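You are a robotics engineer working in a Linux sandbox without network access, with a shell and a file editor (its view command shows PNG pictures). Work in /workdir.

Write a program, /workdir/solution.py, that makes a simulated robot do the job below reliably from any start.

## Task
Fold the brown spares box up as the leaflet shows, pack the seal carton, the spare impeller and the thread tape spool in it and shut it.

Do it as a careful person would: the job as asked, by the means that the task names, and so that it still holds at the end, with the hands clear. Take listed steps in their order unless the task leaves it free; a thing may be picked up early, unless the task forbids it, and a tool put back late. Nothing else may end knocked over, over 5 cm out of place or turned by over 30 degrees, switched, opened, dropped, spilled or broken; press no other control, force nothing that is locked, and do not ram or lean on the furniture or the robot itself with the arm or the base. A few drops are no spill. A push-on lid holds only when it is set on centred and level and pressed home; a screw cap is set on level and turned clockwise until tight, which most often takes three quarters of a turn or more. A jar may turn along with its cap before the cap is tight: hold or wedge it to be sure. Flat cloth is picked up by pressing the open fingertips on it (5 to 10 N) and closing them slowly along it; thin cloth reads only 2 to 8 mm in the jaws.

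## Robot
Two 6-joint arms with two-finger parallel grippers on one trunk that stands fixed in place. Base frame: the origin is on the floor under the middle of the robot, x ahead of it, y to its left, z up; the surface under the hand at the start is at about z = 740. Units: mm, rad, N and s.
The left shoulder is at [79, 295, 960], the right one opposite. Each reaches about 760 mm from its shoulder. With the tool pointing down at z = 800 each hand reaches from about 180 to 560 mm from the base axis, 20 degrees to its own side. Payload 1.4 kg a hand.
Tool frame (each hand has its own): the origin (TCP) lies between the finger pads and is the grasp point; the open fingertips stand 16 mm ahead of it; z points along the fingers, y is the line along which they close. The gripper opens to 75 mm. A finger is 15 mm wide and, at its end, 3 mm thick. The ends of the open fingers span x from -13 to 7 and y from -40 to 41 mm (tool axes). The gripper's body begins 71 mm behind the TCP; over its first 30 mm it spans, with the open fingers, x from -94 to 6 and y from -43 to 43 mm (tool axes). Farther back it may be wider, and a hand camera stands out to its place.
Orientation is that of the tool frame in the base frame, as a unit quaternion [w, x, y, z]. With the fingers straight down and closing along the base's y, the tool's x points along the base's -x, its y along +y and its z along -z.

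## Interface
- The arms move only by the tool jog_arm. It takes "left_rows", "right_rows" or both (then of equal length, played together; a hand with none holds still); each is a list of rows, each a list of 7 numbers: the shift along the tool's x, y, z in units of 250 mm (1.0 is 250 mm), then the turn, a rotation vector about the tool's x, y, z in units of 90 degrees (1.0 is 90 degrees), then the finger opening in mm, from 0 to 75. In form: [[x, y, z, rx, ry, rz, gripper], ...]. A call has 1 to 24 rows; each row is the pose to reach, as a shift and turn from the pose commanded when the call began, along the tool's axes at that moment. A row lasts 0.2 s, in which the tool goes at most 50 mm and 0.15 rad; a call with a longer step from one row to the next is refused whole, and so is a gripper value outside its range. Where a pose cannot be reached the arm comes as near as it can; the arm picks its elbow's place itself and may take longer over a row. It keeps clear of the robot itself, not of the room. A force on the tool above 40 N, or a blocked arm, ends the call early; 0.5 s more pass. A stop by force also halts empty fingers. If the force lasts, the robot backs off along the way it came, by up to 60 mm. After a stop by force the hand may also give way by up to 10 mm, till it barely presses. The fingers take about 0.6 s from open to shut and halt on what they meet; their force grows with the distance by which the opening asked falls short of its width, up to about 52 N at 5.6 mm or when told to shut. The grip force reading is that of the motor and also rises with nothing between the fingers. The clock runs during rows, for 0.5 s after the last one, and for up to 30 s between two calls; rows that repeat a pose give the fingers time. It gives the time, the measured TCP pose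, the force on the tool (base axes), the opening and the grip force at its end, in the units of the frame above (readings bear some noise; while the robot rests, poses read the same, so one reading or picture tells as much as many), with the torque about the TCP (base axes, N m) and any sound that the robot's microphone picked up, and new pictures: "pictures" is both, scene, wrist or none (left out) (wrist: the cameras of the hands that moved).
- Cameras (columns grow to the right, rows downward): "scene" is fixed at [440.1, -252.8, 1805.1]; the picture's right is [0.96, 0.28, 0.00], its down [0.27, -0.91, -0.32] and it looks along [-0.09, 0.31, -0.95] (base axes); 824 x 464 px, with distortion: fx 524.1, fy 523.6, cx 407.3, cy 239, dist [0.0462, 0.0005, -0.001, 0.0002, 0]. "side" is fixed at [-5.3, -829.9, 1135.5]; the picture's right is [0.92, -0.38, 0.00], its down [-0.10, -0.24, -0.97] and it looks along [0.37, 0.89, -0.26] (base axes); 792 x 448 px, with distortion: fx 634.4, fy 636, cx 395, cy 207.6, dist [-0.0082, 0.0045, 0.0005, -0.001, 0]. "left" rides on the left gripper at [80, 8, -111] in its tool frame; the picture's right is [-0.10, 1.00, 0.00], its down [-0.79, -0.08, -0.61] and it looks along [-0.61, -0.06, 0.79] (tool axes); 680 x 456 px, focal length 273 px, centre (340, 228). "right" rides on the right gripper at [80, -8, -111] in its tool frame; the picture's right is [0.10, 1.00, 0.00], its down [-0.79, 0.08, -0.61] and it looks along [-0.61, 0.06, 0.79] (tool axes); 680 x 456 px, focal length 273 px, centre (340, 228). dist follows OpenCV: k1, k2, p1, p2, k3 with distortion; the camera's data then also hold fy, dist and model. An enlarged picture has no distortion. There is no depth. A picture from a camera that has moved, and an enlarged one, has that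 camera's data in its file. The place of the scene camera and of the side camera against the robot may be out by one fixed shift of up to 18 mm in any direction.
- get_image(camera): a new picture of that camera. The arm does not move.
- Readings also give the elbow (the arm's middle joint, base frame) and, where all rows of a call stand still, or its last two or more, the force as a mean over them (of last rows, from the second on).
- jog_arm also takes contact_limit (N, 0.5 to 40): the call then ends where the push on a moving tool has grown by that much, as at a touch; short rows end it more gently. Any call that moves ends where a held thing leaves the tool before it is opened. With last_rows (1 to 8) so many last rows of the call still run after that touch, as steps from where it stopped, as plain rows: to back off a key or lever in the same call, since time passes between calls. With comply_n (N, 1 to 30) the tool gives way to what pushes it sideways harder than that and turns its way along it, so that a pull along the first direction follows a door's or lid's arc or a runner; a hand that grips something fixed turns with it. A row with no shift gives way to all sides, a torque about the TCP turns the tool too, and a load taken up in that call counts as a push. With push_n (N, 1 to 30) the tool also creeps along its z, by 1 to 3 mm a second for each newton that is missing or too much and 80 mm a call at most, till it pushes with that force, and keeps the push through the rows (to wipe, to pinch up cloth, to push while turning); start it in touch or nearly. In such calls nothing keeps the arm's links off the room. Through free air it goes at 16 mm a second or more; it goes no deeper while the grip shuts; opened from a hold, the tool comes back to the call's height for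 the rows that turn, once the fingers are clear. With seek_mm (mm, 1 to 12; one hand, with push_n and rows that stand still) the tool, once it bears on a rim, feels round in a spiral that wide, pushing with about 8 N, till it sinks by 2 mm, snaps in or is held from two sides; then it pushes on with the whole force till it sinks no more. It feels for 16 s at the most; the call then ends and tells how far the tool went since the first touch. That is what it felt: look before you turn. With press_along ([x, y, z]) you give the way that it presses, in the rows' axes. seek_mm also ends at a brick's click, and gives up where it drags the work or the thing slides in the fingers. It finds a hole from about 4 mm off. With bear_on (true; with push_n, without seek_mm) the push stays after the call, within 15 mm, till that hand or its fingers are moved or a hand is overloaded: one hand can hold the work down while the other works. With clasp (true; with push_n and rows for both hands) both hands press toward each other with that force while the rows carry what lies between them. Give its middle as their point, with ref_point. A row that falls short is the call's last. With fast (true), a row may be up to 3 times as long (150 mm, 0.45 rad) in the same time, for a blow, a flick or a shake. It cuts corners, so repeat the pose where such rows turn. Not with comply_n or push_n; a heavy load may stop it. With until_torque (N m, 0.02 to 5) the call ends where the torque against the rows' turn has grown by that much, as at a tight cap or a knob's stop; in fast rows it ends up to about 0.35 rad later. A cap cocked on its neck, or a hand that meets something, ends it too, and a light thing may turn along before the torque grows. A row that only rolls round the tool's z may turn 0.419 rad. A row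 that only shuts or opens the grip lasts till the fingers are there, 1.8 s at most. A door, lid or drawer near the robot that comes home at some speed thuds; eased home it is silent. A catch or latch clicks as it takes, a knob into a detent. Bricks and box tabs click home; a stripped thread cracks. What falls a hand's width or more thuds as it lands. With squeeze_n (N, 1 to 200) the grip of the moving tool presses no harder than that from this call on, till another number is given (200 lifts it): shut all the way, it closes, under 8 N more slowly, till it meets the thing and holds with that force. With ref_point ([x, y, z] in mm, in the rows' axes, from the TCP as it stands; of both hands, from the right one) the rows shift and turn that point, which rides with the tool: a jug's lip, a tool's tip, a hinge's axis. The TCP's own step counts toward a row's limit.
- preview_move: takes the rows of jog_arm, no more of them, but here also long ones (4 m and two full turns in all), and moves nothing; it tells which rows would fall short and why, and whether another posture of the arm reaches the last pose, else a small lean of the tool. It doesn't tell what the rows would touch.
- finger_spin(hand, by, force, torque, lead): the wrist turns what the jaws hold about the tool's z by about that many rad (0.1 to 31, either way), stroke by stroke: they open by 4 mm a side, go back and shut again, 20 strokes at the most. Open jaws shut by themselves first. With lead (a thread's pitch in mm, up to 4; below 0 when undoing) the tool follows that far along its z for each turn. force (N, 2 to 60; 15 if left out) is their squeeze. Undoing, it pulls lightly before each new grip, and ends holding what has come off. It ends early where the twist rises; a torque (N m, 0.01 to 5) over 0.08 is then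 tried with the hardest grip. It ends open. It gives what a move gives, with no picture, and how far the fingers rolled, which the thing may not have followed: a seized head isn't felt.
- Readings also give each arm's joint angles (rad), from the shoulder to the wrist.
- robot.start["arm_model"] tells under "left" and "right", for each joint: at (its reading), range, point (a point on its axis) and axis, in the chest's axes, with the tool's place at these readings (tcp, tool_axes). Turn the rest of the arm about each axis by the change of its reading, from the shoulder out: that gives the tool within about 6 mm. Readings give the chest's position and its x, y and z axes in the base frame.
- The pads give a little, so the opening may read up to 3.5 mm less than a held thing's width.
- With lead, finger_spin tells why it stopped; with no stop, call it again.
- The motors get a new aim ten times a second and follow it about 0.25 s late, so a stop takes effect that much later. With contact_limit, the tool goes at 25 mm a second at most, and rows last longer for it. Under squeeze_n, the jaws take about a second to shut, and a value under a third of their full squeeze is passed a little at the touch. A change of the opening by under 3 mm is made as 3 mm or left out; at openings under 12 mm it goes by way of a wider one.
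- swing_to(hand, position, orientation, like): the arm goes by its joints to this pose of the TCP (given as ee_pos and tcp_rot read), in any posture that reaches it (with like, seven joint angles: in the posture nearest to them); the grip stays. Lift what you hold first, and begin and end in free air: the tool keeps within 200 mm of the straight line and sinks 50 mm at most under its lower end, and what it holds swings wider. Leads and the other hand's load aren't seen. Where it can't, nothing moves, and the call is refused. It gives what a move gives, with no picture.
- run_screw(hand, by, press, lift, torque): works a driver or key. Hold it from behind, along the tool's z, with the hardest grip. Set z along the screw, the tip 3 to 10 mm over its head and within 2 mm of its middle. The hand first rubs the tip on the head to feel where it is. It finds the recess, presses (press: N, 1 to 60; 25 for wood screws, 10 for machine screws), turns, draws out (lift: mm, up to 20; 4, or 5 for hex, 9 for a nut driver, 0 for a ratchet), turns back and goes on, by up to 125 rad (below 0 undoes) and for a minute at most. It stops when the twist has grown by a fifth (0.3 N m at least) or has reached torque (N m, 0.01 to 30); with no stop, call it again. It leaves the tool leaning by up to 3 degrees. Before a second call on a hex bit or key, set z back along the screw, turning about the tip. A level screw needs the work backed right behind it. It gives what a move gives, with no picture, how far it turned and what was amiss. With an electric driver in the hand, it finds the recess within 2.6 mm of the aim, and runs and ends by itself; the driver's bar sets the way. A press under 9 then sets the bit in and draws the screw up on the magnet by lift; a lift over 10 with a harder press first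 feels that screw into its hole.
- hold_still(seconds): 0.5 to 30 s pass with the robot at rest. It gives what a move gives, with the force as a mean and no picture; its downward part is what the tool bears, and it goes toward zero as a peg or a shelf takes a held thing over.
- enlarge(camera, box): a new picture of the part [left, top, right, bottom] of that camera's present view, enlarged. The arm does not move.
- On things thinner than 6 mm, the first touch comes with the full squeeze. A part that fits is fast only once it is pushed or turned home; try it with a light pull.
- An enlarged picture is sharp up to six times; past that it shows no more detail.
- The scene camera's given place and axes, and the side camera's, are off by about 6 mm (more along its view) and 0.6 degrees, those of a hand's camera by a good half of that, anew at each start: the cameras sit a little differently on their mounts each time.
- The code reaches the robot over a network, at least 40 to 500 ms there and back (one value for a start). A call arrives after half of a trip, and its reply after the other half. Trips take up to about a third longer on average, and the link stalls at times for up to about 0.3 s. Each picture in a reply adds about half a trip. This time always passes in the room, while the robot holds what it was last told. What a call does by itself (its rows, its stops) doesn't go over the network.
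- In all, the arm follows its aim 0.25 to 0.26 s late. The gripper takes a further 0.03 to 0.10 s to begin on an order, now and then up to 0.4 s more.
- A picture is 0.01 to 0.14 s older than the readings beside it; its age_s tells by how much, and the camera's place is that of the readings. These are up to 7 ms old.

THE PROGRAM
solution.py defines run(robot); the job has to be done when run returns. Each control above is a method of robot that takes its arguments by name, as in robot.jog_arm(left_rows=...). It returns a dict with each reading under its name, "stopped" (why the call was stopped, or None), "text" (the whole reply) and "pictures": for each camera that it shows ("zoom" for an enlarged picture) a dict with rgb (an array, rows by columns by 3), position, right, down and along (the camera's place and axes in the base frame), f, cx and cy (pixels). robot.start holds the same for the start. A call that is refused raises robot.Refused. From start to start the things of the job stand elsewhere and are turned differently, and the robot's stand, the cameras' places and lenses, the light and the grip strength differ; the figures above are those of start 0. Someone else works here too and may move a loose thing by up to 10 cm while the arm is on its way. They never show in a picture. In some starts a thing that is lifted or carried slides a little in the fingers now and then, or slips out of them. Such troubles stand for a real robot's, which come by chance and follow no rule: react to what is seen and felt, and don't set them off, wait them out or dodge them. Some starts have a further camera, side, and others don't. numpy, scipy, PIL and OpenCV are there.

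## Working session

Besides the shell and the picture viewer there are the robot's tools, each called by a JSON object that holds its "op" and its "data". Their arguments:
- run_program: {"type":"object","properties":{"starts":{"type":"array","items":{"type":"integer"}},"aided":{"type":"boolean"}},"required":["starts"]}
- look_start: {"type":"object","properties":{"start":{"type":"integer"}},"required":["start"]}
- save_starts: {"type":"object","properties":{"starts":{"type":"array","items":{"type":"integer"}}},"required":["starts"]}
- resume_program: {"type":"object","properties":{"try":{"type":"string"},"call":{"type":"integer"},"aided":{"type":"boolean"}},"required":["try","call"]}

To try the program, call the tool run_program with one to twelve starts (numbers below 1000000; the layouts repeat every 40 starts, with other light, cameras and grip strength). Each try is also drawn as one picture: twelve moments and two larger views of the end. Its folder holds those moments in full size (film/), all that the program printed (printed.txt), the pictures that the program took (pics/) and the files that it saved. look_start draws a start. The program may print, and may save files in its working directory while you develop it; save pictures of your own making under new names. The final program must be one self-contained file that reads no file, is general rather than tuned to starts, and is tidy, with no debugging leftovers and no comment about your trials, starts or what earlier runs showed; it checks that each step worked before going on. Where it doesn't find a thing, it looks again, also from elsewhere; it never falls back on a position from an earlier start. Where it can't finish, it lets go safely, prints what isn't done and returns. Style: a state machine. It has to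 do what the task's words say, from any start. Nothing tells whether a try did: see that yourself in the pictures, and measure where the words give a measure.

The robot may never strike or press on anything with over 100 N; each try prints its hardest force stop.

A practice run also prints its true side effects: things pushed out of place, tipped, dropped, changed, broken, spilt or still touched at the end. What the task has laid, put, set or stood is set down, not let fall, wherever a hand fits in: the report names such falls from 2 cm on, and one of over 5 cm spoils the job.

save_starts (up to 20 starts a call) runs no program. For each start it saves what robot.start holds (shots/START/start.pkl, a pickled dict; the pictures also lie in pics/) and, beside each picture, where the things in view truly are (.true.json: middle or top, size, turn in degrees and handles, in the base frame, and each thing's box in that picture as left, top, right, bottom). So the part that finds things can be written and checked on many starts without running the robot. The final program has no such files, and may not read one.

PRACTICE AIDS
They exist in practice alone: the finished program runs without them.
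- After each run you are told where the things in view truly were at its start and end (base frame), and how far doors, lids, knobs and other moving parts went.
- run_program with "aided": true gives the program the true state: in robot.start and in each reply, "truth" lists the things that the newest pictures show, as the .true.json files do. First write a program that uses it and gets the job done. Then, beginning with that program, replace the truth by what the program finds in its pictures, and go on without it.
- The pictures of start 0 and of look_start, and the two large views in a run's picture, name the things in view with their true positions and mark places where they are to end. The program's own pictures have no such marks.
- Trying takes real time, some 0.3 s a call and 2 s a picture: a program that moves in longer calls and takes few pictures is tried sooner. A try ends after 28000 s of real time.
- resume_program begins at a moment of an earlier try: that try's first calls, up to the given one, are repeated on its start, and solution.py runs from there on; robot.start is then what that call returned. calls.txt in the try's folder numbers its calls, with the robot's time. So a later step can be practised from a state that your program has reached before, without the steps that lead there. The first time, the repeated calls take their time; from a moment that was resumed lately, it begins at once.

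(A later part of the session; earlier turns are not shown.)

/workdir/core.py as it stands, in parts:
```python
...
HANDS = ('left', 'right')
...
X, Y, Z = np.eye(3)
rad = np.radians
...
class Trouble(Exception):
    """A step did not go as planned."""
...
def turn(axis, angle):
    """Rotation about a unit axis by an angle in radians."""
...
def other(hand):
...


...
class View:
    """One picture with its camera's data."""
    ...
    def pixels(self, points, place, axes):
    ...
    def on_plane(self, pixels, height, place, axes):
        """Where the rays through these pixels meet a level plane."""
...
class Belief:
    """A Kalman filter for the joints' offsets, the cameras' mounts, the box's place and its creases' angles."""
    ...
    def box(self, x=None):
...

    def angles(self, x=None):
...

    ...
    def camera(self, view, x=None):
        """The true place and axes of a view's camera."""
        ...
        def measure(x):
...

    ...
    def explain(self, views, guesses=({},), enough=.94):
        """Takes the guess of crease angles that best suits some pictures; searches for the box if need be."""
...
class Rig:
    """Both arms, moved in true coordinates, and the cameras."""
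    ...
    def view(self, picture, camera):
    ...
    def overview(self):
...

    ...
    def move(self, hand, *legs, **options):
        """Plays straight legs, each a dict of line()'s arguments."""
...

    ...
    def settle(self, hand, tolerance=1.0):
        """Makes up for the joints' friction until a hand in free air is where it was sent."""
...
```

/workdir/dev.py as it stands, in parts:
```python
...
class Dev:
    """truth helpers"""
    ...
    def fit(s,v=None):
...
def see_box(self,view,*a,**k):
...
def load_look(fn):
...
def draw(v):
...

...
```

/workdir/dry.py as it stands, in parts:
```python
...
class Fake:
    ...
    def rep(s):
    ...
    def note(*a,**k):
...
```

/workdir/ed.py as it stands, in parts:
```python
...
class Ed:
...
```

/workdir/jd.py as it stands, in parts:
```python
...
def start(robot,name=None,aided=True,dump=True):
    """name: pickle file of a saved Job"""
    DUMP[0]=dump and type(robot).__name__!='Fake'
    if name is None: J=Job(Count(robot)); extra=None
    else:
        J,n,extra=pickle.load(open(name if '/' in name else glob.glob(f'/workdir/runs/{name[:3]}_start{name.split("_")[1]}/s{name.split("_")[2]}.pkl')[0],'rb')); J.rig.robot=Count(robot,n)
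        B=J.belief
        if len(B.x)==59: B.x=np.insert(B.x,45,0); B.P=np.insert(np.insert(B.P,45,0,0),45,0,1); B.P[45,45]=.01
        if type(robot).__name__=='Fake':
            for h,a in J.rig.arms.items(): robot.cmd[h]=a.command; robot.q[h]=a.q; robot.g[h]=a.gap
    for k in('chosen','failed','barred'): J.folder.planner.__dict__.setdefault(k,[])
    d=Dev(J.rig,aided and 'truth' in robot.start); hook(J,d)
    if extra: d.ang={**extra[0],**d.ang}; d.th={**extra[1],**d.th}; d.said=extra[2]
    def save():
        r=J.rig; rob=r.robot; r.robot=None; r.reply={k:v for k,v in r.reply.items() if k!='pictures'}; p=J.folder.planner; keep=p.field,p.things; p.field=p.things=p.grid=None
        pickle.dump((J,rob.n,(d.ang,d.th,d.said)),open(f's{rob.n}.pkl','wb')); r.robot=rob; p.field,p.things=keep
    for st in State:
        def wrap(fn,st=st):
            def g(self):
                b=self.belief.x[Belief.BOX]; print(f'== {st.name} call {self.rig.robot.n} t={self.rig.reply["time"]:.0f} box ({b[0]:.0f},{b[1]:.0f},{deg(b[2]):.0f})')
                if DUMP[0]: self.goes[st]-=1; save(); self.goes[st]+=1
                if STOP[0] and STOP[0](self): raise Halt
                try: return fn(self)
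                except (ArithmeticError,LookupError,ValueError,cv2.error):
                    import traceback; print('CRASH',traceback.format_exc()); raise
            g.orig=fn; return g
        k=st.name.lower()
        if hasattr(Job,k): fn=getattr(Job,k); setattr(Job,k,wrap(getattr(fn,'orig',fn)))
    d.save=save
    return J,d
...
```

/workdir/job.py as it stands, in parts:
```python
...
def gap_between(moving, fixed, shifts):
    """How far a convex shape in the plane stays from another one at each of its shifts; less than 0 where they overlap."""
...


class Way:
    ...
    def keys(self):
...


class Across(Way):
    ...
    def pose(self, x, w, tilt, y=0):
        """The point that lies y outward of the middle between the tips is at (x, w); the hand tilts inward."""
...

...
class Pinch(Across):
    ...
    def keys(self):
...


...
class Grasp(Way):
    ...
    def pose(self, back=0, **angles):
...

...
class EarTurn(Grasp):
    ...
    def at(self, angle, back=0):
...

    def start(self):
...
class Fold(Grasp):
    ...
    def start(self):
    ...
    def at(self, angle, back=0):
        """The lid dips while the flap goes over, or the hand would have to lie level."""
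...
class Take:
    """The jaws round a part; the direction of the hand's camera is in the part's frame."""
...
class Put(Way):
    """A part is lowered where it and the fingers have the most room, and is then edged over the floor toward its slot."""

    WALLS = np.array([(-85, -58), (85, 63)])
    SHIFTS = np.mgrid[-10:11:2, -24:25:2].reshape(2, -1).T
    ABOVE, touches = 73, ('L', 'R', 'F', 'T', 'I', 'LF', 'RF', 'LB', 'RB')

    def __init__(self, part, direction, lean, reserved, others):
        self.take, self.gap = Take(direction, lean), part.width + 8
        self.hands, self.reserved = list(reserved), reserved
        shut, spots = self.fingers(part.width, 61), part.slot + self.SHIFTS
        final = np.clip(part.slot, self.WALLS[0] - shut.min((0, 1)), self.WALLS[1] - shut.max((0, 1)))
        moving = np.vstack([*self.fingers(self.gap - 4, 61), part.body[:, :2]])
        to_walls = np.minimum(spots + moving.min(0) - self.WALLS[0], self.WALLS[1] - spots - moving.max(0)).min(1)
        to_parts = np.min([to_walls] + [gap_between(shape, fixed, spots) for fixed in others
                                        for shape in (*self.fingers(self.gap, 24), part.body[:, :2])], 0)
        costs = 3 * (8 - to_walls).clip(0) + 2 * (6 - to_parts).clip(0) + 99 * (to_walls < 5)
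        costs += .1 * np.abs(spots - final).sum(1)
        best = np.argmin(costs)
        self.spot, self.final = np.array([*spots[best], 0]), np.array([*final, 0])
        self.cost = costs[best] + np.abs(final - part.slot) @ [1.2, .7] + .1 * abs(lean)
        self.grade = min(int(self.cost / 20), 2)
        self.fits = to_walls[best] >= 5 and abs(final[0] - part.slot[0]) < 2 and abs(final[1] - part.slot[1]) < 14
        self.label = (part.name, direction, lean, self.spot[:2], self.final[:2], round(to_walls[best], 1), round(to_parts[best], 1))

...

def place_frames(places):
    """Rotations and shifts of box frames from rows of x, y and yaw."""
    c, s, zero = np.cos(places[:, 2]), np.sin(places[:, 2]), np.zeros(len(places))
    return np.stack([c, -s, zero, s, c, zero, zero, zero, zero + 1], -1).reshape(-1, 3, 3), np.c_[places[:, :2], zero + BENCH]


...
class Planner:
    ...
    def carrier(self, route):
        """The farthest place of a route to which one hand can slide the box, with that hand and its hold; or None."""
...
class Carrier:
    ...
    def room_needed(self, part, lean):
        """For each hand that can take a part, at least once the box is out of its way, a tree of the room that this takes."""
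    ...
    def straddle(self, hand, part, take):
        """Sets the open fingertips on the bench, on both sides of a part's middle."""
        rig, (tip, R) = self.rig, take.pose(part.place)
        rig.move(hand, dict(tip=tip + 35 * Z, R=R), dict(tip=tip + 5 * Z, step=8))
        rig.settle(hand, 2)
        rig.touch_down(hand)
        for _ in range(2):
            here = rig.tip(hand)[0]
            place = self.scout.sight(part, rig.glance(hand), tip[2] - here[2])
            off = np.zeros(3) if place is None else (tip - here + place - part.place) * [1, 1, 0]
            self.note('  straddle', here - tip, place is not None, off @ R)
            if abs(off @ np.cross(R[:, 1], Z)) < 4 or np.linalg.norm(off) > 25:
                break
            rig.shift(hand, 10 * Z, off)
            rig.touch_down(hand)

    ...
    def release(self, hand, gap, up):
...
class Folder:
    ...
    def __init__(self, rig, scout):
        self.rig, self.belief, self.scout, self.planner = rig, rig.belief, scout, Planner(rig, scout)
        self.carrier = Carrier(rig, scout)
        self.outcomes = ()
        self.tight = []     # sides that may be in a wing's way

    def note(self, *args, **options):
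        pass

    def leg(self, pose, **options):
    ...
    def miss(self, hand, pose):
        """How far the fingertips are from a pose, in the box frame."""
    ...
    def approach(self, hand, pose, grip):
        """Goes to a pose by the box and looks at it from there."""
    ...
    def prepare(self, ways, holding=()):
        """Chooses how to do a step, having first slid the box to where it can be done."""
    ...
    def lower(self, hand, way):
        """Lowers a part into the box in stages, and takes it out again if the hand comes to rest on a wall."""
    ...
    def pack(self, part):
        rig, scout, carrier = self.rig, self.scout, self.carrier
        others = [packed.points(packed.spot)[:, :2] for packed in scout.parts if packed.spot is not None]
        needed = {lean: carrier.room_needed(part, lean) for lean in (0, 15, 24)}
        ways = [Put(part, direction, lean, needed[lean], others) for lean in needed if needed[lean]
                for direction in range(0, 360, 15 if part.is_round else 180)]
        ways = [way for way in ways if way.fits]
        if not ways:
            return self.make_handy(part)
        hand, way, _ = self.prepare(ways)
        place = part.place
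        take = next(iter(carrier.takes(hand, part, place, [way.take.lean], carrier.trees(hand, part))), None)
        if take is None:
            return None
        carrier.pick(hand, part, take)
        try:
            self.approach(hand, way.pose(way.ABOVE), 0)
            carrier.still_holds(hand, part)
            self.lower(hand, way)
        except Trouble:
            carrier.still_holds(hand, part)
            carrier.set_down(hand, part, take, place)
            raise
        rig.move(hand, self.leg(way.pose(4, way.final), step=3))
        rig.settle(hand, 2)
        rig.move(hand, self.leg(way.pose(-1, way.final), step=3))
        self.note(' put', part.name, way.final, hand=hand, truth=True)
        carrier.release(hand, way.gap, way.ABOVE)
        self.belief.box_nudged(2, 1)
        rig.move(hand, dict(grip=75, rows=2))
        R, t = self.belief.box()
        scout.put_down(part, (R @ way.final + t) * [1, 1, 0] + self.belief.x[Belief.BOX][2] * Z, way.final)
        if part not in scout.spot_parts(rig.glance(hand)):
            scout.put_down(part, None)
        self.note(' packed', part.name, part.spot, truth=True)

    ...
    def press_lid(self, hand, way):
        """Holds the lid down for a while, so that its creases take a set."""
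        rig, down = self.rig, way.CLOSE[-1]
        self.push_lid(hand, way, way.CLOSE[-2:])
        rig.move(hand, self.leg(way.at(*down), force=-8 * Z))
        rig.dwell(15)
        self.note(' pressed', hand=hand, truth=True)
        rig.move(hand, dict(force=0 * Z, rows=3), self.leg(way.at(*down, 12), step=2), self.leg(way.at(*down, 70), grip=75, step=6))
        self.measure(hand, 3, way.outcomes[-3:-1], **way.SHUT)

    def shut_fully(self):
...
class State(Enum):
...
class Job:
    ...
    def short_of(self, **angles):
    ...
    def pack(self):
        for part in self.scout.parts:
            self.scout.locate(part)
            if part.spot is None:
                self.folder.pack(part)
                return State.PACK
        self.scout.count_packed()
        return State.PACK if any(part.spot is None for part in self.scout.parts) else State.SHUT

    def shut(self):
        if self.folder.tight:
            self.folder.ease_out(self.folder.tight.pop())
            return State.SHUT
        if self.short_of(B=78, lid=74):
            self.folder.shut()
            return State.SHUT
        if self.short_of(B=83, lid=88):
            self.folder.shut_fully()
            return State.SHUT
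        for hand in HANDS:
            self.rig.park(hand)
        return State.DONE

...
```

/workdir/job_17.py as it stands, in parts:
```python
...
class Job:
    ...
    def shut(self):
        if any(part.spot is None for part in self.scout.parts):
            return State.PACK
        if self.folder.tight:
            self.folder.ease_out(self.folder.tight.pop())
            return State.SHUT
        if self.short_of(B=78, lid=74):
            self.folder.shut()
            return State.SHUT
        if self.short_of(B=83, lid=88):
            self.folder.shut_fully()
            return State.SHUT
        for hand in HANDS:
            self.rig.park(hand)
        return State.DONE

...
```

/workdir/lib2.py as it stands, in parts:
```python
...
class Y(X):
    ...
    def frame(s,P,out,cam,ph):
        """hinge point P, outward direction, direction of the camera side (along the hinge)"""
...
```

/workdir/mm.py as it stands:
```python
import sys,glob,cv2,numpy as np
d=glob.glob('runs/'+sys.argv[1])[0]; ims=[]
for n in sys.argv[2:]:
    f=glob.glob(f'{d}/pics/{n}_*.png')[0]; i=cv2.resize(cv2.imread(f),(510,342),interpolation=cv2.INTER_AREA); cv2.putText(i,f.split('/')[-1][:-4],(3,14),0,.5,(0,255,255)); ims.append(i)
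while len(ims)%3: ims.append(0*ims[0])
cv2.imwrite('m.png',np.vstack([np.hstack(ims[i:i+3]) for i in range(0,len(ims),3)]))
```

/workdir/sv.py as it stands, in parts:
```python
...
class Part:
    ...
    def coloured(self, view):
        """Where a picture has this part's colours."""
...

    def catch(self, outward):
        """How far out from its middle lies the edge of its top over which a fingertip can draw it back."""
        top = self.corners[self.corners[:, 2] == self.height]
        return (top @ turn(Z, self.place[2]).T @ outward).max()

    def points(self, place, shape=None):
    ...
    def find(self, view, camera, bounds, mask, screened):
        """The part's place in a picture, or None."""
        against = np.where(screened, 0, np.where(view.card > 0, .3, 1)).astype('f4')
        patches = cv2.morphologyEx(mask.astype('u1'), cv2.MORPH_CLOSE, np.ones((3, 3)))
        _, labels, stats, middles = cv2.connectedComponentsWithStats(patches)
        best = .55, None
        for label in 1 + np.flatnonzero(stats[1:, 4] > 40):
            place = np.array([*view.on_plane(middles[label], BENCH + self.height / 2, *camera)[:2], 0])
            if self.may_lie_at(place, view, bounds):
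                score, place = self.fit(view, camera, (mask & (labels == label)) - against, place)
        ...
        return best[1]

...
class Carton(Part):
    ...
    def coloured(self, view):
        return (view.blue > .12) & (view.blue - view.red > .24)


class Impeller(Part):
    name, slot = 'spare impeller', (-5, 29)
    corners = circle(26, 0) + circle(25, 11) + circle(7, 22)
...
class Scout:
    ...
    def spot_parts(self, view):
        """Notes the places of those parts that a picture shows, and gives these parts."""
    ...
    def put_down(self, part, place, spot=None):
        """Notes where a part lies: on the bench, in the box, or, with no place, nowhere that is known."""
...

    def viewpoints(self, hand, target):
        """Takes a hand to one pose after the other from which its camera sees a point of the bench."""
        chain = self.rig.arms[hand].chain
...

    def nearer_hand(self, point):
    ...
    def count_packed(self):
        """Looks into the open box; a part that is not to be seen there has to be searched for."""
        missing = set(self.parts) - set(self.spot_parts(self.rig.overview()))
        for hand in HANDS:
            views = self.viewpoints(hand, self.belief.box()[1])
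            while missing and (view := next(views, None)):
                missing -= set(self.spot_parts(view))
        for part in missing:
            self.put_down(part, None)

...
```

```bash
cd /workdir && cp job.py job_22.py && cp sv.py sv_21.py && cp core.py core_21.py && cat > e29.py <<'E'
from ed import Ed
e=Ed('sv.py')
e.rep('''    def catch(self, outward):
        """How far out''','''    def glares(self, view):
        """Where a picture may show this part with a lamp's glare on it."""
        return False

    def in_the_way(self):
        """Whether it is packed where a wing or the flap has to come down."""
        outline = self.corners[:, :2] @ turn(Z, self.spot[2])[:2, :2].T + self.spot[:2]
        return abs(outline[:, 0]).max() > 77.5 or outline[:, 1].min() < -52

    def catch(self, outward):
        """How far out''')
e.rep("np.where(view.card > 0, .3, 1))","np.where((view.card > 0) | self.glares(view), .3, 1))")
e.rep('''        return (view.blue > .12) & (view.blue - view.red > .24)
''','''        return (view.blue > .12) & (view.blue - view.red > .24)

    def glares(self, view):
        return (view.blue - view.red > .1) | (view.light > 5.4)
''')
e.rep('''        missing = set(self.parts) - set(self.spot_parts(self.rig.overview()))
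        for hand in HANDS:
            views = self.viewpoints(hand, self.belief.box()[1])
            while missing and (view := next(views, None)):
                missing -= set(self.spot_parts(view))
''','''        missing, middle = set(self.parts), self.belief.box()[1]
        for hand in (self.nearer_hand(middle), other(self.nearer_hand(middle))):
            views = self.viewpoints(hand, middle)
            while missing and (view := next(views, None)):
                if self.belief.explain([view]):
                    missing -= set(self.spot_parts(view))
        missing -= set(self.spot_parts(self.rig.overview()))
''')
e.save()
e=Ed('job.py')
e.rep('''        self.spot, self.final = np.array([*spots[best], 0]), np.array([*final, 0])
''','''        self.spot, self.final = np.array([*spots[best], 0]), np.array([*final, 0])
        self.lands = self.final     # where the part comes to lie
''')
e.rep('''def place_frames(places):''','''class Reseat(Put):
    """A packed part is taken anew, as near its middle as the walls allow, and is moved to its slot."""

    def __init__(self, part, direction, lean, others):
        self.take, self.gap = Take(direction, lean), part.width + 10
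        fingers = self.fingers(self.gap, 55)
        spot = np.clip(part.spot[:2], self.WALLS[0] - fingers.min((0, 1)), self.WALLS[1] - fingers.max((0, 1)))
        along, across = np.abs(turn(Z, rad(-direction))[:2, :2] @ (spot - part.spot[:2]))
        room = min([8] + [gap_between(shape, fixed, spot[None])[0] for fixed in others for shape in self.fingers(self.gap, 20)])
        self.lands = np.array([part.slot[0], max(part.spot[1], part.slot[1]), 0])
        self.spot = np.array([*spot, 0])
        self.final = self.spot + (self.lands - part.spot) * [1, 1, 0]
        self.cost = along + 3 * across + 2 * (8 - room) + .1 * abs(lean)
        self.fits = along < (6 if part.is_round else 14) and across < 4 and room > 0
        self.label = ('reseat', part.name, direction, lean, self.spot[:2], self.final[:2], round(room, 1))


def place_frames(places):''')
e.rep('''        others = [packed.points(packed.spot)[:, :2] for packed in scout.parts if packed.spot is not None]
        needed = {lean: carrier.room_needed(part, lean) for lean in (0, 15, 24)}
        ways = [Put(part, direction, lean, needed[lean], others) for lean in needed if needed[lean]
                for direction in range(0, 360, 15 if part.is_round else 180)]
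''','''        needed = {lean: carrier.room_needed(part, lean) for lean in Put.LEANS}
        ways = [Put(part, direction, lean, needed[lean], scout.packed_beside(part)) for lean in needed if needed[lean]
                for direction in part.directions()]
''')
e.rep("        rig, scout, carrier = self.rig, self.scout, self.carrier\n","        scout, carrier = self.scout, self.carrier\n")
e.rep('''            raise
        rig.move(hand, self.leg(way.pose(4, way.final), step=3))
''','''            raise
        self.leave(hand, way, part)

    def reseat(self, part):
        self.reseated[part] += 1
        ways = [Reseat(part, direction, lean, self.scout.packed_beside(part)) for lean in Put.LEANS for direction in part.directions()]
        hand, way, _ = self.prepare([way for way in ways if way.fits])
        self.approach(hand, way.pose(way.ABOVE), way.gap)
        self.lower(hand, way)
        self.rig.move(hand, dict(grip=0, rows=7), self.leg(way.pose(8), step=3), self.leg(way.pose(8, way.final), step=3),
                      squeeze_n=Rig.PART_SQUEEZE)
        self.leave(hand, way, part)

    def leave(self, hand, way, part):
        """Edges a part to its place in the box, lets go and looks whether it is there."""
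        rig, scout = self.rig, self.scout
        rig.move(hand, self.leg(way.pose(4, way.final), step=3))
''')
e.rep('''        rig.settle(hand, 2)
        rig.move(hand, self.leg(way.pose(-1, way.final), step=3))
''','''        if self.miss(hand, way.pose(4, way.final))[2] < 3:      # or else the part stands on the floor already
            rig.settle(hand, 2)
        rig.move(hand, self.leg(way.pose(way.LOWEST, way.final), step=3))
''')
e.rep("        carrier.release(hand, way.gap, way.ABOVE)\n","        self.carrier.release(hand, way.gap, way.ABOVE)\n")
e.rep("scout.put_down(part, (R @ way.final + t) * [1, 1, 0] + self.belief.x[Belief.BOX][2] * Z, way.final)","scout.put_down(part, (R @ way.lands + t) * [1, 1, 0] + self.belief.x[Belief.BOX][2] * Z, way.lands)")
e.rep('''    ABOVE, touches = 73, (''','''    LEANS, ABOVE, LOWEST = (0, 15, 24), 73, -1
    touches = (''')
e.rep('''is moved to its slot."""

''','''is moved to its slot."""

    LOWEST = 4

''')
e.rep('''        self.tight = []     # sides that may be in a wing's way
''','''        self.tight = []     # sides that may be in a wing's way
        self.reseated = Counter()
        self.lid_went_down = False
''')
e.rep('''        self.note(' pressed', hand=hand, truth=True)
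''','''        self.note(' pressed', hand=hand, truth=True)
        high = self.miss(hand, way.at(*down))[2]
        self.lid_went_down = high < 6
''')
e.rep('''        self.measure(hand, 3, way.outcomes[-3:-1], **way.SHUT)
''','''        if not self.lid_went_down:
            raise Trouble('something keeps the lid from going down')
        self.measure(hand, 3, way.outcomes[-3:-1], **way.SHUT)
''')
e.rep('''        high = self.miss(hand, way.at(*down))[2]
        self.lid_went_down = high < 6
''','''        self.lid_went_down = self.miss(hand, way.at(*down))[2] < 6
''')
e.rep("if self.short_of(B=83, lid=88):","if self.short_of(B=83, lid=88) or not self.folder.lid_went_down:")
e.rep('''        return State.PACK if any(part.spot is None for part in self.scout.parts) else State.SHUT
''','''        if any(part.spot is None for part in self.scout.parts):
            return State.PACK
        for part in self.scout.parts:
            if part.in_the_way() and self.folder.reseated[part] < 3:
                self.folder.reseat(part)
                return State.PACK
        return State.SHUT
''')
e.save()
e=Ed('sv.py')
e.rep('''    def in_the_way(self):''','''    def directions(self):
        """Those toward which the hand's camera may point while it holds the part to pack it."""
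        return range(0, 360, 15 if self.is_round else 180)

    def in_the_way(self):''')
e.rep('''    def viewpoints(self, hand, target):''','''    def packed_beside(self, part):
        """The other parts in the box, as seen from above in its frame."""
        return [each.points(each.spot)[:, :2] for each in self.parts if each.spot is not None and each is not part]

    def viewpoints(self, hand, target):''')
e.save()
e=Ed('jd.py')
e.rep("    d=Dev(J.rig,","    J.folder.__dict__.setdefault('reseated',Counter()); J.folder.__dict__.setdefault('lid_went_down',False)\n    d=Dev(J.rig,")
e.save()
E
python e29.py && cat > t_g.py <<'E'
from dev import *
import json,sv,core
f='runs/111_start247/pics/817_left.png'; P=json.load(open(f[:-4]+'.json')); P['rgb']=cv2.imread(f)[...,::-1].copy(); v=core.View(P,'left')
c=sv.Carton(); cam=v.place,v.axes; b=np.array([(0,-900),(900,900)]); scr=v.light<3.0
im=v.rgb[...,::-1].copy()
for col,g in (((0,0,255),lambda v:False),((0,255,255),c.glares)):
    c.glares=g; m=c.coloured(v); m[300:]=0; pl=c.find(v,cam,b,m,scr); print(pl); cv2.polylines(im,[c.outline(v,cam,pl).astype('i4')],True,col)
cv2.imwrite('m.png',cv2.resize(im[100:300,200:480],None,fx=2.5,fy=2.5))
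E
python t_g.py; grep -n "def sight" -B2 -A8 dry.py | head -5; cat dry.py | head -80
```

```text
None
"""python dry.py layout [v]: whole job with a fake robot (no vision, no physics)"""
import sys,pickle,json,runpy,os,io,contextlib,glob,time
from jd import *
class Fake:
    class Refused(Exception): pass
    def __init__(s,n):
        s.start=pickle.load(open(f'/workdir/shots/{n}/start.pkl','rb')); s.start['stopped']=None; s.T={}
        for fn in glob.glob(f'/workdir/shots/{n}/pics/*.true.json'): s.T.update({t['name']:t for t in json.load(open(fn))['things']})
        s.k={h:Chain(s.start,h) for h in HANDS}; s.q={h:s.k[h].q0.copy() for h in s.k}; s.cmd={h:s.k[h].links(s.q[h])[:2] for h in s.k}; s.g={h:75 for h in s.k}; s.n=0; s.least=8; s.sq=200
    def rep(s):
        r=dict(s.start); s.n+=1; r['text']='heard: click, click'
        for h in s.k:
            p,R=s.k[h].links(s.q[h])[:2]; r[h+'_ee_pos']=p; r[h+'_tcp_rot']=np.roll(Rotation.from_matrix(R).as_quat(),1); r[h+'_joint angles']=np.insert(s.q[h],2,0); r[h+'_finger_gap']=s.g[h]
        return r
    def jog_arm(s,**k):
        for h in s.k:
            p0,R0=s.cmd[h]; prev=np.zeros(7)
            for r in k.get(h+'_rows',[]):
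                r=np.array(r)
                assert np.linalg.norm(r[:3]-prev[:3])*250<50 and np.linalg.norm(log_rot(exp_rot(r[3:6]*np.pi/2)@exp_rot(prev[3:6]*np.pi/2).T))<.15, ('step',h,r-prev)
                prev=r; s.cmd[h]=p,R=(p0+R0@r[:3]*250,R0@exp_rot(r[3:6]*np.pi/2)); q=s.k[h].solve(p+16*R[:,2],R,-.03)
                if q is None: raise Trouble(f'FAKE reach {h} {p}')
                s.q[h]=q; s.sq=k.get('squeeze_n',getattr(s,'sq',200)) if 1 else 0; s.g[h]=max(r[6],s.least)+12*(s.__dict__['sq']<9.5)
        return s.rep()
    def __getattr__(s,n): return lambda **k: s.rep()
def patch(F,n):
    Rig.glance=Rig.overview=lambda *a:None; Belief.explain=lambda *a:1; Folder.has_card=lambda *a:True; Rig.settle=Scout.sight=lambda *a:None; Rig.touch_down=lambda *a:True; Folder.lower=lambda s,h,w:s.rig.move(h,s.leg(w.pose(60)),s.leg(w.pose(5)))
    def survey(s):
        r=s.rig; b=F.T['brown spares box']; r.belief.x[Belief.BOX]=[*b['centre'][:2],rad(b['yaw'])]
        v=r.view(F.start['pictures']['scene'],'scene')
        g=r.view(F.start['pictures']['right'],'right'); r.glance=lambda h:g
        for h in HANDS: r.park(h)
        s.map_bench(v); del r.glance; e,L=pickle.load(open('/workdir/state/env.pkl','rb'))[n]; s.bench[:,0]=e,e+620
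        for p in s.parts: t=F.T[p.name]; s.put_down(p,np.array([*t['centre'][:2],rad(t['yaw']-90)]))
        for h in HANDS: list(islice(s.box_views(h),1)) or print('no viewpoint',h); r.park(h)
    Scout.survey=survey
    def spot(s,view):
        for p in s.parts:
            if p.spot is not None: p.place=np.zeros(3)
            if p.place is None and hasattr(p,'pulled'): s.put_down(p,p.pulled); del p.pulled
        return s.parts
    Scout.spot_parts=spot
    pick,rel,pull=getattr(Carrier,'_o',None) or (Carrier.pick,Carrier.release,Carrier.pull); Carrier._o=pick,rel,pull
    def p2(s,h,part,take): F.least=np.ptp(part.corners@heading(take.direction+90)); pick(s,h,part,take)
    def r2(s,*a): F.least=8; rel(s,*a)
    def u2(s,part): part.pulled=part.place+80*unit([*(60,-300)-part.place[:2],0]); pull(s,part)
    Carrier.pick,Carrier.release,Carrier.pull=p2,r2,u2
def one(n,verbose=False):
    F=Fake(n); patch(F,n); f=io.StringIO(); t=time.time(); log=[]
    J,d=start(F,aided=False); J.GOES=8
    def note(*a,**k):
        if a[0]=='plan': log.append(a[2][0].split()[-1][:4]+"."+a[1][0]+str(a[2][2] if len(a[2])>2 else ""))
        if a[0]=='slide': log.append(f'>{"S" if a[2][0]=="hold" else ""}({a[3][0]:.0f},{a[3][1]:.0f},{a[4]%360:.0f})')
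        if a[0] in('aside',' pulled'): log.append(a[0].strip().upper())
        print(*a)
    Folder.note=Carrier.note=staticmethod(note); STOP[0]=lambda J:J.state is State.RECOVER
    with contextlib.redirect_stdout(sys.stdout if verbose else f): go(J)
    return f"{n} {' '.join(log)} {[l for l in f.getvalue().splitlines() if l.startswith(('While','Not','no '))]} {F.n}c {time.time()-t:.0f}s"
if __name__=='__main__':
    if 'v' in sys.argv: print(one(int(sys.argv[1]),True))
    else:
        from multiprocessing import Pool
        with Pool(2,maxtasksperchild=1) as p:
            for l in p.imap(one,map(int,sys.argv[1:])): print(l,flush=True)Traceback (most recent call last):
  File "/workdir/t_g.py", line 7, in <module>
    c.glares=g; m=c.coloured(v); m[300:]=0; pl=c.find(v,cam,b,m,scr); print(pl); cv2.polylines(im,[c.outline(v,cam,pl).astype('i4')],True,col)
                                                                                                   ~~~~~~~~~^^^^^^^^^^
  File "/workdir/sv.py", line 92, in outline
    return cv2.convexHull(view.pixels(self.points(place, self.corners), *camera).clip(-3e3, 3e3).astype('f4'))[:, 0]
                                      ~~~~~~~~~~~^^^^^^^^^^^^^^^^^^^^^
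  File "/workdir/sv.py", line 89, in points
    return (self.body if shape is None else shape) @ turn(Z, place[2]).T + [*place[:2], floor]
                                                             ~~~~~^^^
TypeError: 'NoneType' object is not subscriptable
```

View /workdir/m.png

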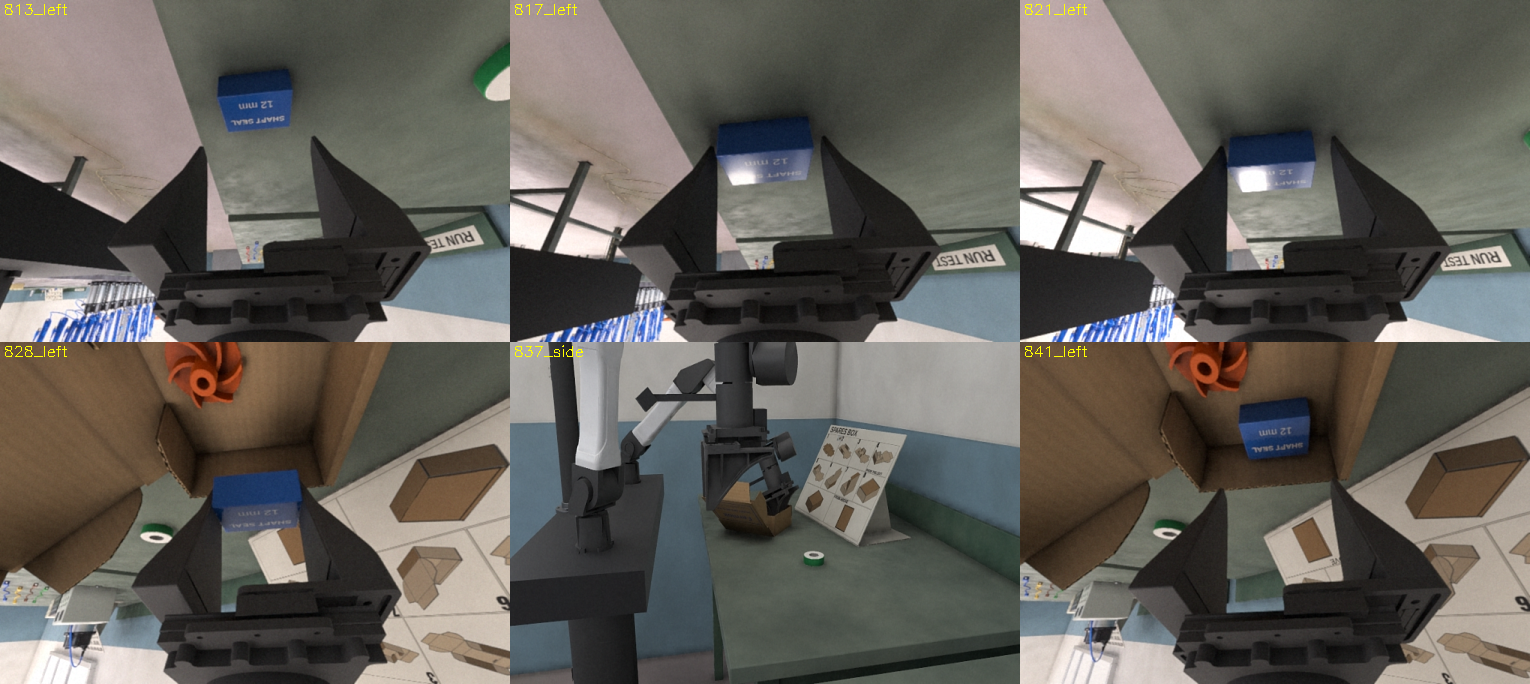

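```bash
cd /workdir && cat > t_g.py <<'E'
from dev import *
import json,sv,core
J,n,_=pickle.load(open('/workdir/runs/111_start247/s760.pkl','rb'))
f='runs/111_start247/pics/817_left.png'; P=json.load(open(f[:-4]+'.json')); P['rgb']=cv2.imread(f)[...,::-1].copy(); print(P.keys())
v=core.View(P,'left')
c=sv.Carton(); b=np.array([(0,-900),(900,900)]); scr=v.light<3.0
im=v.rgb[...,::-1].copy(); G=c.glares
for dz in (-15,-10,-5,0,5,10,15):
  cam=v.place+[0,0,dz],v.axes
  for col,g in (((0,0,255),lambda v:False),((0,255,255),G)):
    c.glares=g; m=c.coloured(v); m[260:]=0; m[:,:250]=0;m[:,420:]=0
    ag=np.where(scr,0,np.where((v.card>0)|g(v),.3,1)).astype('f4'); ys,xs=np.nonzero(m)
    s,pl=c.fit(v,cam,m-ag,np.array([*v.on_plane((xs.mean(),ys.mean()),752,*cam)[:2],0])); print(dz,col,round(s,2),pl.round(1))
E
python t_g.py
```

```text
dict_keys(['position', 'right', 'down', 'along', 'f', 'cx', 'cy', 'age_s', 'rgb'])
-15 (0, 0, 255) 0 [ 355.2 -170.7    0. ]
-15 (0, 255, 255) 0.72 [ 351.7 -183.2    1.6]
-10 (0, 0, 255) 0 [ 355.8 -178.2    0. ]
-10 (0, 255, 255) 0.84 [ 353.8 -188.2   -1.5]
-5 (0, 0, 255) 0 [ 356.4 -185.7    0. ]
-5 (0, 255, 255) 0.89 [ 355.4 -194.2   -1.5]
0 (0, 0, 255) 0 [ 357.  -193.2    0. ]
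0 (0, 255, 255) 0.83 [ 357.  -200.2   -1.5]
5 (0, 0, 255) 0 [ 357.6 -200.7    0. ]
5 (0, 255, 255) 0.79 [ 359.6 -205.2   -1.5]
10 (0, 0, 255) 0 [ 358.2 -208.2    0. ]
10 (0, 255, 255) 0.75 [ 361.7 -211.7   -1.5]
15 (0, 0, 255) 0 [ 358.7 -215.8    0. ]
15 (0, 255, 255) 0.7 [ 363.2 -217.3   -1.6]
```

```bash
cd /workdir; cut -c1-250 runs/111_start248/log.txt | head -32; ls runs/111_start248/ runs/111_start248/pics | grep -v json | sort -n | tr '\n' ' '; grep -n "def load_look" -A12 dev.py; grep -n "def draw" -A14 dev.py
```

```text
== SURVEY call 0 t=0 box (0,0,0)
  (look002 right 0.80)
== SIDES call 16 t=40 box (289,138,-2)
plan left ('R', 1, -12, 0, 104) None
pinched (1, -12) R -3.0 3 0.77 0.36 -0.25 0.28 [51.6, 51.6, 51.2, 48.0, 48.0] {'R': 46.3} [292, 144] -2.0
 seen {'R': '18+-4.9'} {'R': 18.5} [289, 144] -3.0
 held 12.86 {'R': 75.1} [269, 143] -3.0 [82.1 -1.2 51.1] F[0.2 1.4 8.8] g2.8/58.9
 seen {'R': '49+-2.9'} {'R': 39.7} [265, 144] -3.0
== SIDES call 60 t=125 box (268,140,-3)
slide left ('R', 1, 0) [340. 160.] 36.62
While standing the sides up: the side is not between the fingers.
== RECOVER call 66 t=144 box (267,142,-4)
== SIDES call 73 t=162 box (242,145,-5)
slide left ('hold', 25, 90, 0) [260. 140.] -4.57
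  (look011 left 0.00)
While standing the sides up: the box has been moved.
== RECOVER call 79 t=179 box (255,181,-1)
  (look013 right 0.89)
== SIDES call 87 t=199 box (244,148,-5)
slide left ('hold', 25, 120, 0) [260. 140.] -4.51
  (look014 left 0.00)
While standing the sides up: the box does not look as expected.
== RECOVER call 92 t=215 box (244,148,-5)
== SIDES call 99 t=234 box (244,147,-4)
slide left ('hold', 25, 270, 0) [260. 140.] -4.44
  (look017 left 0.00)
While standing the sides up: the box does not look as expected.
== RECOVER call 105 t=255 box (244,147,-4)
== SIDES call 113 t=280 box (244,147,-4)
slide left ('hold', 25, 90, -15) [260. 140.] -4.4
  (look020 left 0.00)
While standing the sides up: the box does not look as expected.
 000_left.png 000_right.png 000_scene.png 000_side.png calls.txt film film.png log.txt look002.pkl look011X.pkl look013.pkl look014X.pkl look017X.pkl look020X.pkl look023X.pkl look026X.pkl look029X.pkl look035.pkl pics printed.txt runs/111_start248/: runs/111_start248/pics: s0.pkl s105.pkl s113.pkl s119.pkl s127.pkl s133.pkl s141.pkl s147.pkl s155.pkl s16.pkl s161.pkl s169.pkl s60.pkl s66.pkl s73.pkl s79.pkl s87.pkl s92.pkl s99.pkl solution.py 007_scene.png 008_right.png 011_left.png 017_right.png 021_scene.png 022_right.png 023_scene.png 027_left.png 045_scene.png 046_side.png 049_left.png 050_scene.png 051_side.png 053_left.png 070_scene.png 071_side.png 075_left.png 076_scene.png 077_side.png 078_scene.png 084_left.png 090_scene.png 094_right.png 095_scene.png 101_left.png 107_scene.png 110_right.png 111_scene.png 116_left.png 120_scene.png 123_right.png 124_scene.png 130_left.png 136_scene.png 139_right.png 140_scene.png 146_left.png 151_scene.png 154_right.png 155_scene.png 161_left.png 166_scene.png 169_right.png 170_scene.png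 175_left.png 181_scene.png 184_right.png 185_scene.png 190_left.png 196_scene.png 199_right.png 200_scene.png 204_left.png 210_left.png 211_scene.png 212_side.png 213_scene.png 217_left.png 233_scene.png 234_side.png 237_left.png 238_scene.png 239_side.png 63:def load_look(fn):
64-    b,v,f=pickle.load(open(fn,'rb')); w=View(dict(rgb=v.rgb,right=v.axes[0],down=v.axes[1],along=v.axes[2],position=v.place,f=1,cx=0,cy=0),v.camera); w.__dict__.update(v.__dict__); b=pickle.loads(b); w.hide_shelf(*b.camera(w)); return b,w,f
65-def draw(v):
66-    im=np.clip(v.rgb[...,::-1]*(110/v.rgb.mean())**.7,0,255).astype('u1'); im[v.hidden>0]//=2
67-    if hasattr(v,'fit'):
68-        for u,g in zip(*v.fit[1:]): cv2.circle(im,tuple(u.round().astype(int).tolist()),1,(0,255,255) if g else (0,0,255),-1)
69-    return im
70-
71-def remask(v,gap=None):
72-    pass
73-
74-_settle=Rig.settle
75-def settle(self,hand,*a,**k):
65:def draw(v):
66-    im=np.clip(v.rgb[...,::-1]*(110/v.rgb.mean())**.7,0,255).astype('u1'); im[v.hidden>0]//=2
67-    if hasattr(v,'fit'):
68-        for u,g in zip(*v.fit[1:]): cv2.circle(im,tuple(u.round().astype(int).tolist()),1,(0,255,255) if g else (0,0,255),-1)
69-    return im
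70-
71-def remask(v,gap=None):
72-    pass
73-
74-_settle=Rig.settle
75-def settle(self,hand,*a,**k):
76-    arm=self.arms[hand]; n=self.robot.n; e=lambda: self.tip(hand)[0]-arm.chain.tip(self.aim(hand))[0]
77-    e0=e(); _settle(self,hand,*a,**k)
78-    if DUMP[0] and np.linalg.norm(e())>1.6: print('  settle',e0,'->',e(),self.robot.n-n,'calls; trim',arm.trim*1e3)
79-Rig.settle=settle
```

```bash
cd /workdir && cat > t_x.py <<'E'
from dev import *
ims=[]
for n in ('007_scene','076_scene','084_left'):
    ims.append(cv2.resize(cv2.imread(f'runs/111_start248/pics/{n}.png'),(680,456)))
for n in ('011X','014X','017X'):
    b,v,f=load_look(f'runs/111_start248/look{n}.pkl'); print(n,b.x[b.BOX],{k:round(a) for k,a in b.angles().items() if abs(a)>3}); b.see_box(v); print(v.fit[2].sum(),len(v.fit[2]),v.far); ims.append(draw(v))
cv2.imwrite('m.png',cv2.resize(np.vstack([np.hstack(ims[:3]),np.hstack(ims[3:])]),None,fx=.8,fy=.8,interpolation=cv2.INTER_AREA))
E
python t_x.py
```

```text
011X [242.2 144.9  -0.1] {'R': 41}
43 70 6.541157317795248
014X [244.  148.3  -0.1] {'R': 41}
42 86 2.061786472397559
017X [243.5 147.3  -0.1] {'R': 41}
23 59 2.6013091067590963
```

View /workdir/m.png

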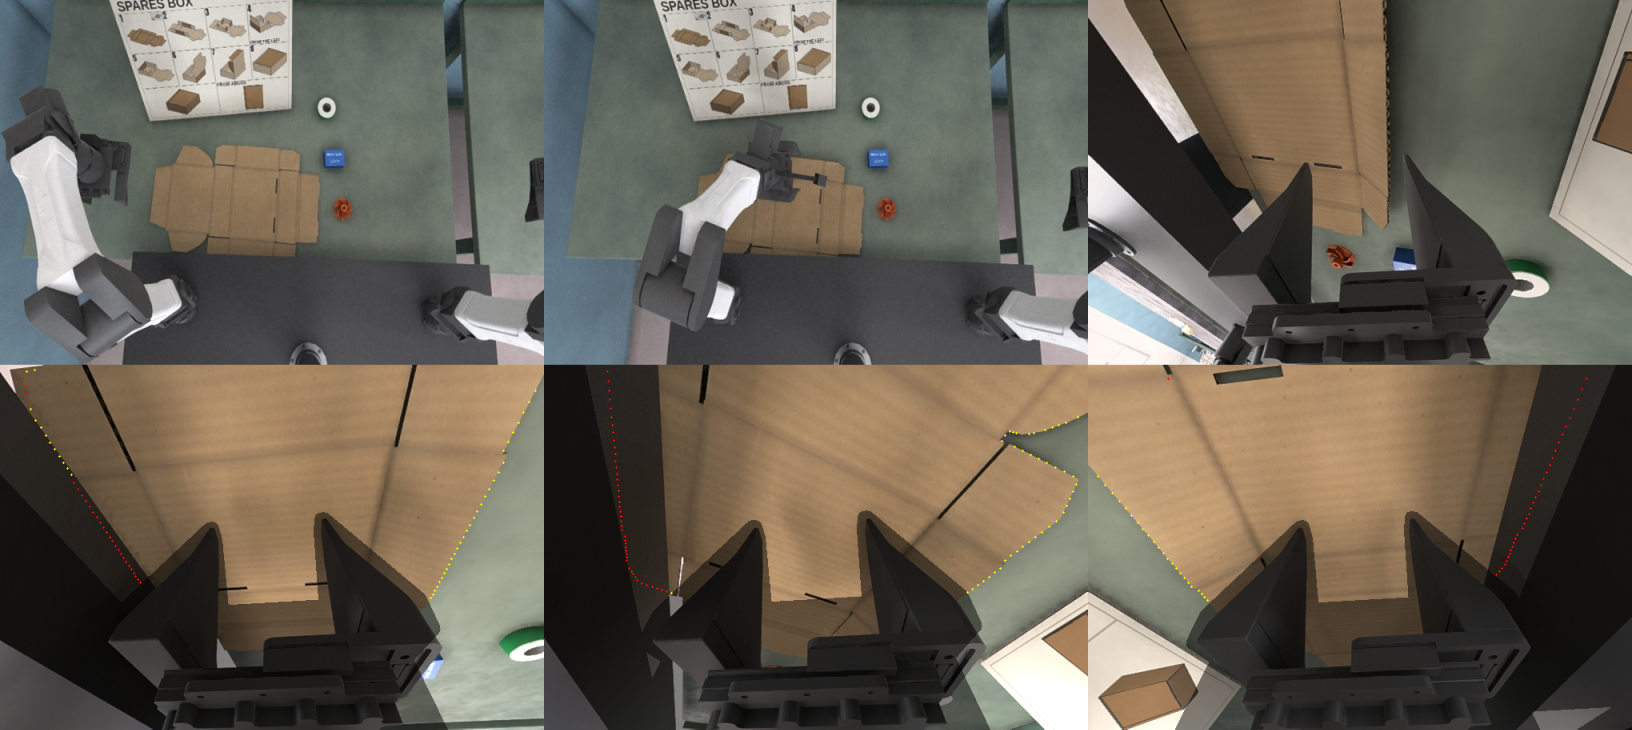

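```bash
cd /workdir && cat > t_x.py <<'E'
from dev import *
import glob
rows=[]
for fn in sorted(glob.glob('runs/111_start248/look*X.pkl')):
    b,v,f=load_look(fn); place,axes=b.camera(v)
    pix=np.moveaxis(np.indices(v.hidden.shape)[::-1],0,-1); ab=(pix-v.centre)/v.focal; rays=ab@axes[:2]+axes[2]
    ang=np.degrees(np.arctan2(-rays[...,0],-rays[...,2]))   # from straight down toward -x
    ok=(v.hidden!=1); ok[300:]=0
    out=[]
    for a in np.arange(10,80,1.):
        m=ok&(abs(ang-a)<.5)
        if m.sum()>20: out.append((a,(v.card[m]>0).mean(),(v.hidden[m]==2).mean(),np.median(v.rgb[m].mean(1))))
    o=np.array(out); e=o[o[:,1]>.3][-1,0]+.5; h=o[o[:,2]>.5][0,0]
    print(fn[-12:],place.round(),'card ends',e,'mask from',h,'x at z=815:',round(place[0]-(place[2]-815)*np.tan(np.radians(e))),'x at 869',round(place[0]-(place[2]-869)*np.tan(np.radians(e))))
    rows.append((1,-np.tan(np.radians(e)),place[0]-place[2]*np.tan(np.radians(e))))
r=np.array(rows); print(np.linalg.lstsq(r[:,:2],r[:,2],rcond=None)[0])
print({tuple(np.round(pickle.load(open(f,'rb'))['chest position'])) for f in glob.glob('shots/*/start.pkl')})
E
python t_x.py
```

```text
look011X.pkl [261. 250. 895.] card ends 43.5 mask from 53.0 x at z=815: 185 x at 869 236
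look014X.pkl [220. 251. 894.] card ends 29.5 mask from 39.0 x at z=815: 175 x at 869 206
look017X.pkl [230.  93. 895.] card ends 32.5 mask from 42.0 x at z=815: 179 x at 869 213
look020X.pkl [260. 216. 913.] card ends 39.5 mask from 47.0 x at z=815: 179 x at 869 224
look023X.pkl [231. 128. 914.] card ends 28.5 mask from 37.0 x at z=815: 177 x at 869 206
look026X.pkl [233. 216. 914.] card ends 30.5 mask from 38.0 x at z=815: 175 x at 869 207
look029X.pkl [211. 141. 914.] card ends 20.5 mask from 29.0 x at z=815: 174 x at 869 194
[166.8 797.9]
{(np.float64(-0.0), np.float64(-0.0), np.float64(960.0))}
```

```bash
cd /workdir && cat > t_x.py <<'E'
from dev import *
import json,core
ims=[]
for f in ('runs/111_start248/pics/046_side.png','runs/111_start247/pics/837_side.png','runs/111_start248/pics/007_scene.png','runs/111_start247/pics/810_scene.png'):
    P=json.load(open(f[:-4]+'.json')); P['rgb']=cv2.imread(f)[...,::-1].copy(); v=core.View(P,'scene')
    im=np.clip(255*(v.rgb[...,::-1]/255)**.55,0,255).astype('u1').copy()
    for z,c in ((815,(0,0,255)),(869,(0,255,255))):
        p=v.pixels(np.array([(-100,-420,z),(158,-420,z),(158,0,z),(158,420,z),(-100,420,z)]),v.place,v.axes); cv2.polylines(im,[p.astype('i4')],False,c)
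    ims.append(cv2.resize(im,(800,450)))
cv2.imwrite('m.png',np.vstack([np.hstack(ims[:2]),np.hstack(ims[2:])]))
E
python t_x.py
```

```text
(no output)
```

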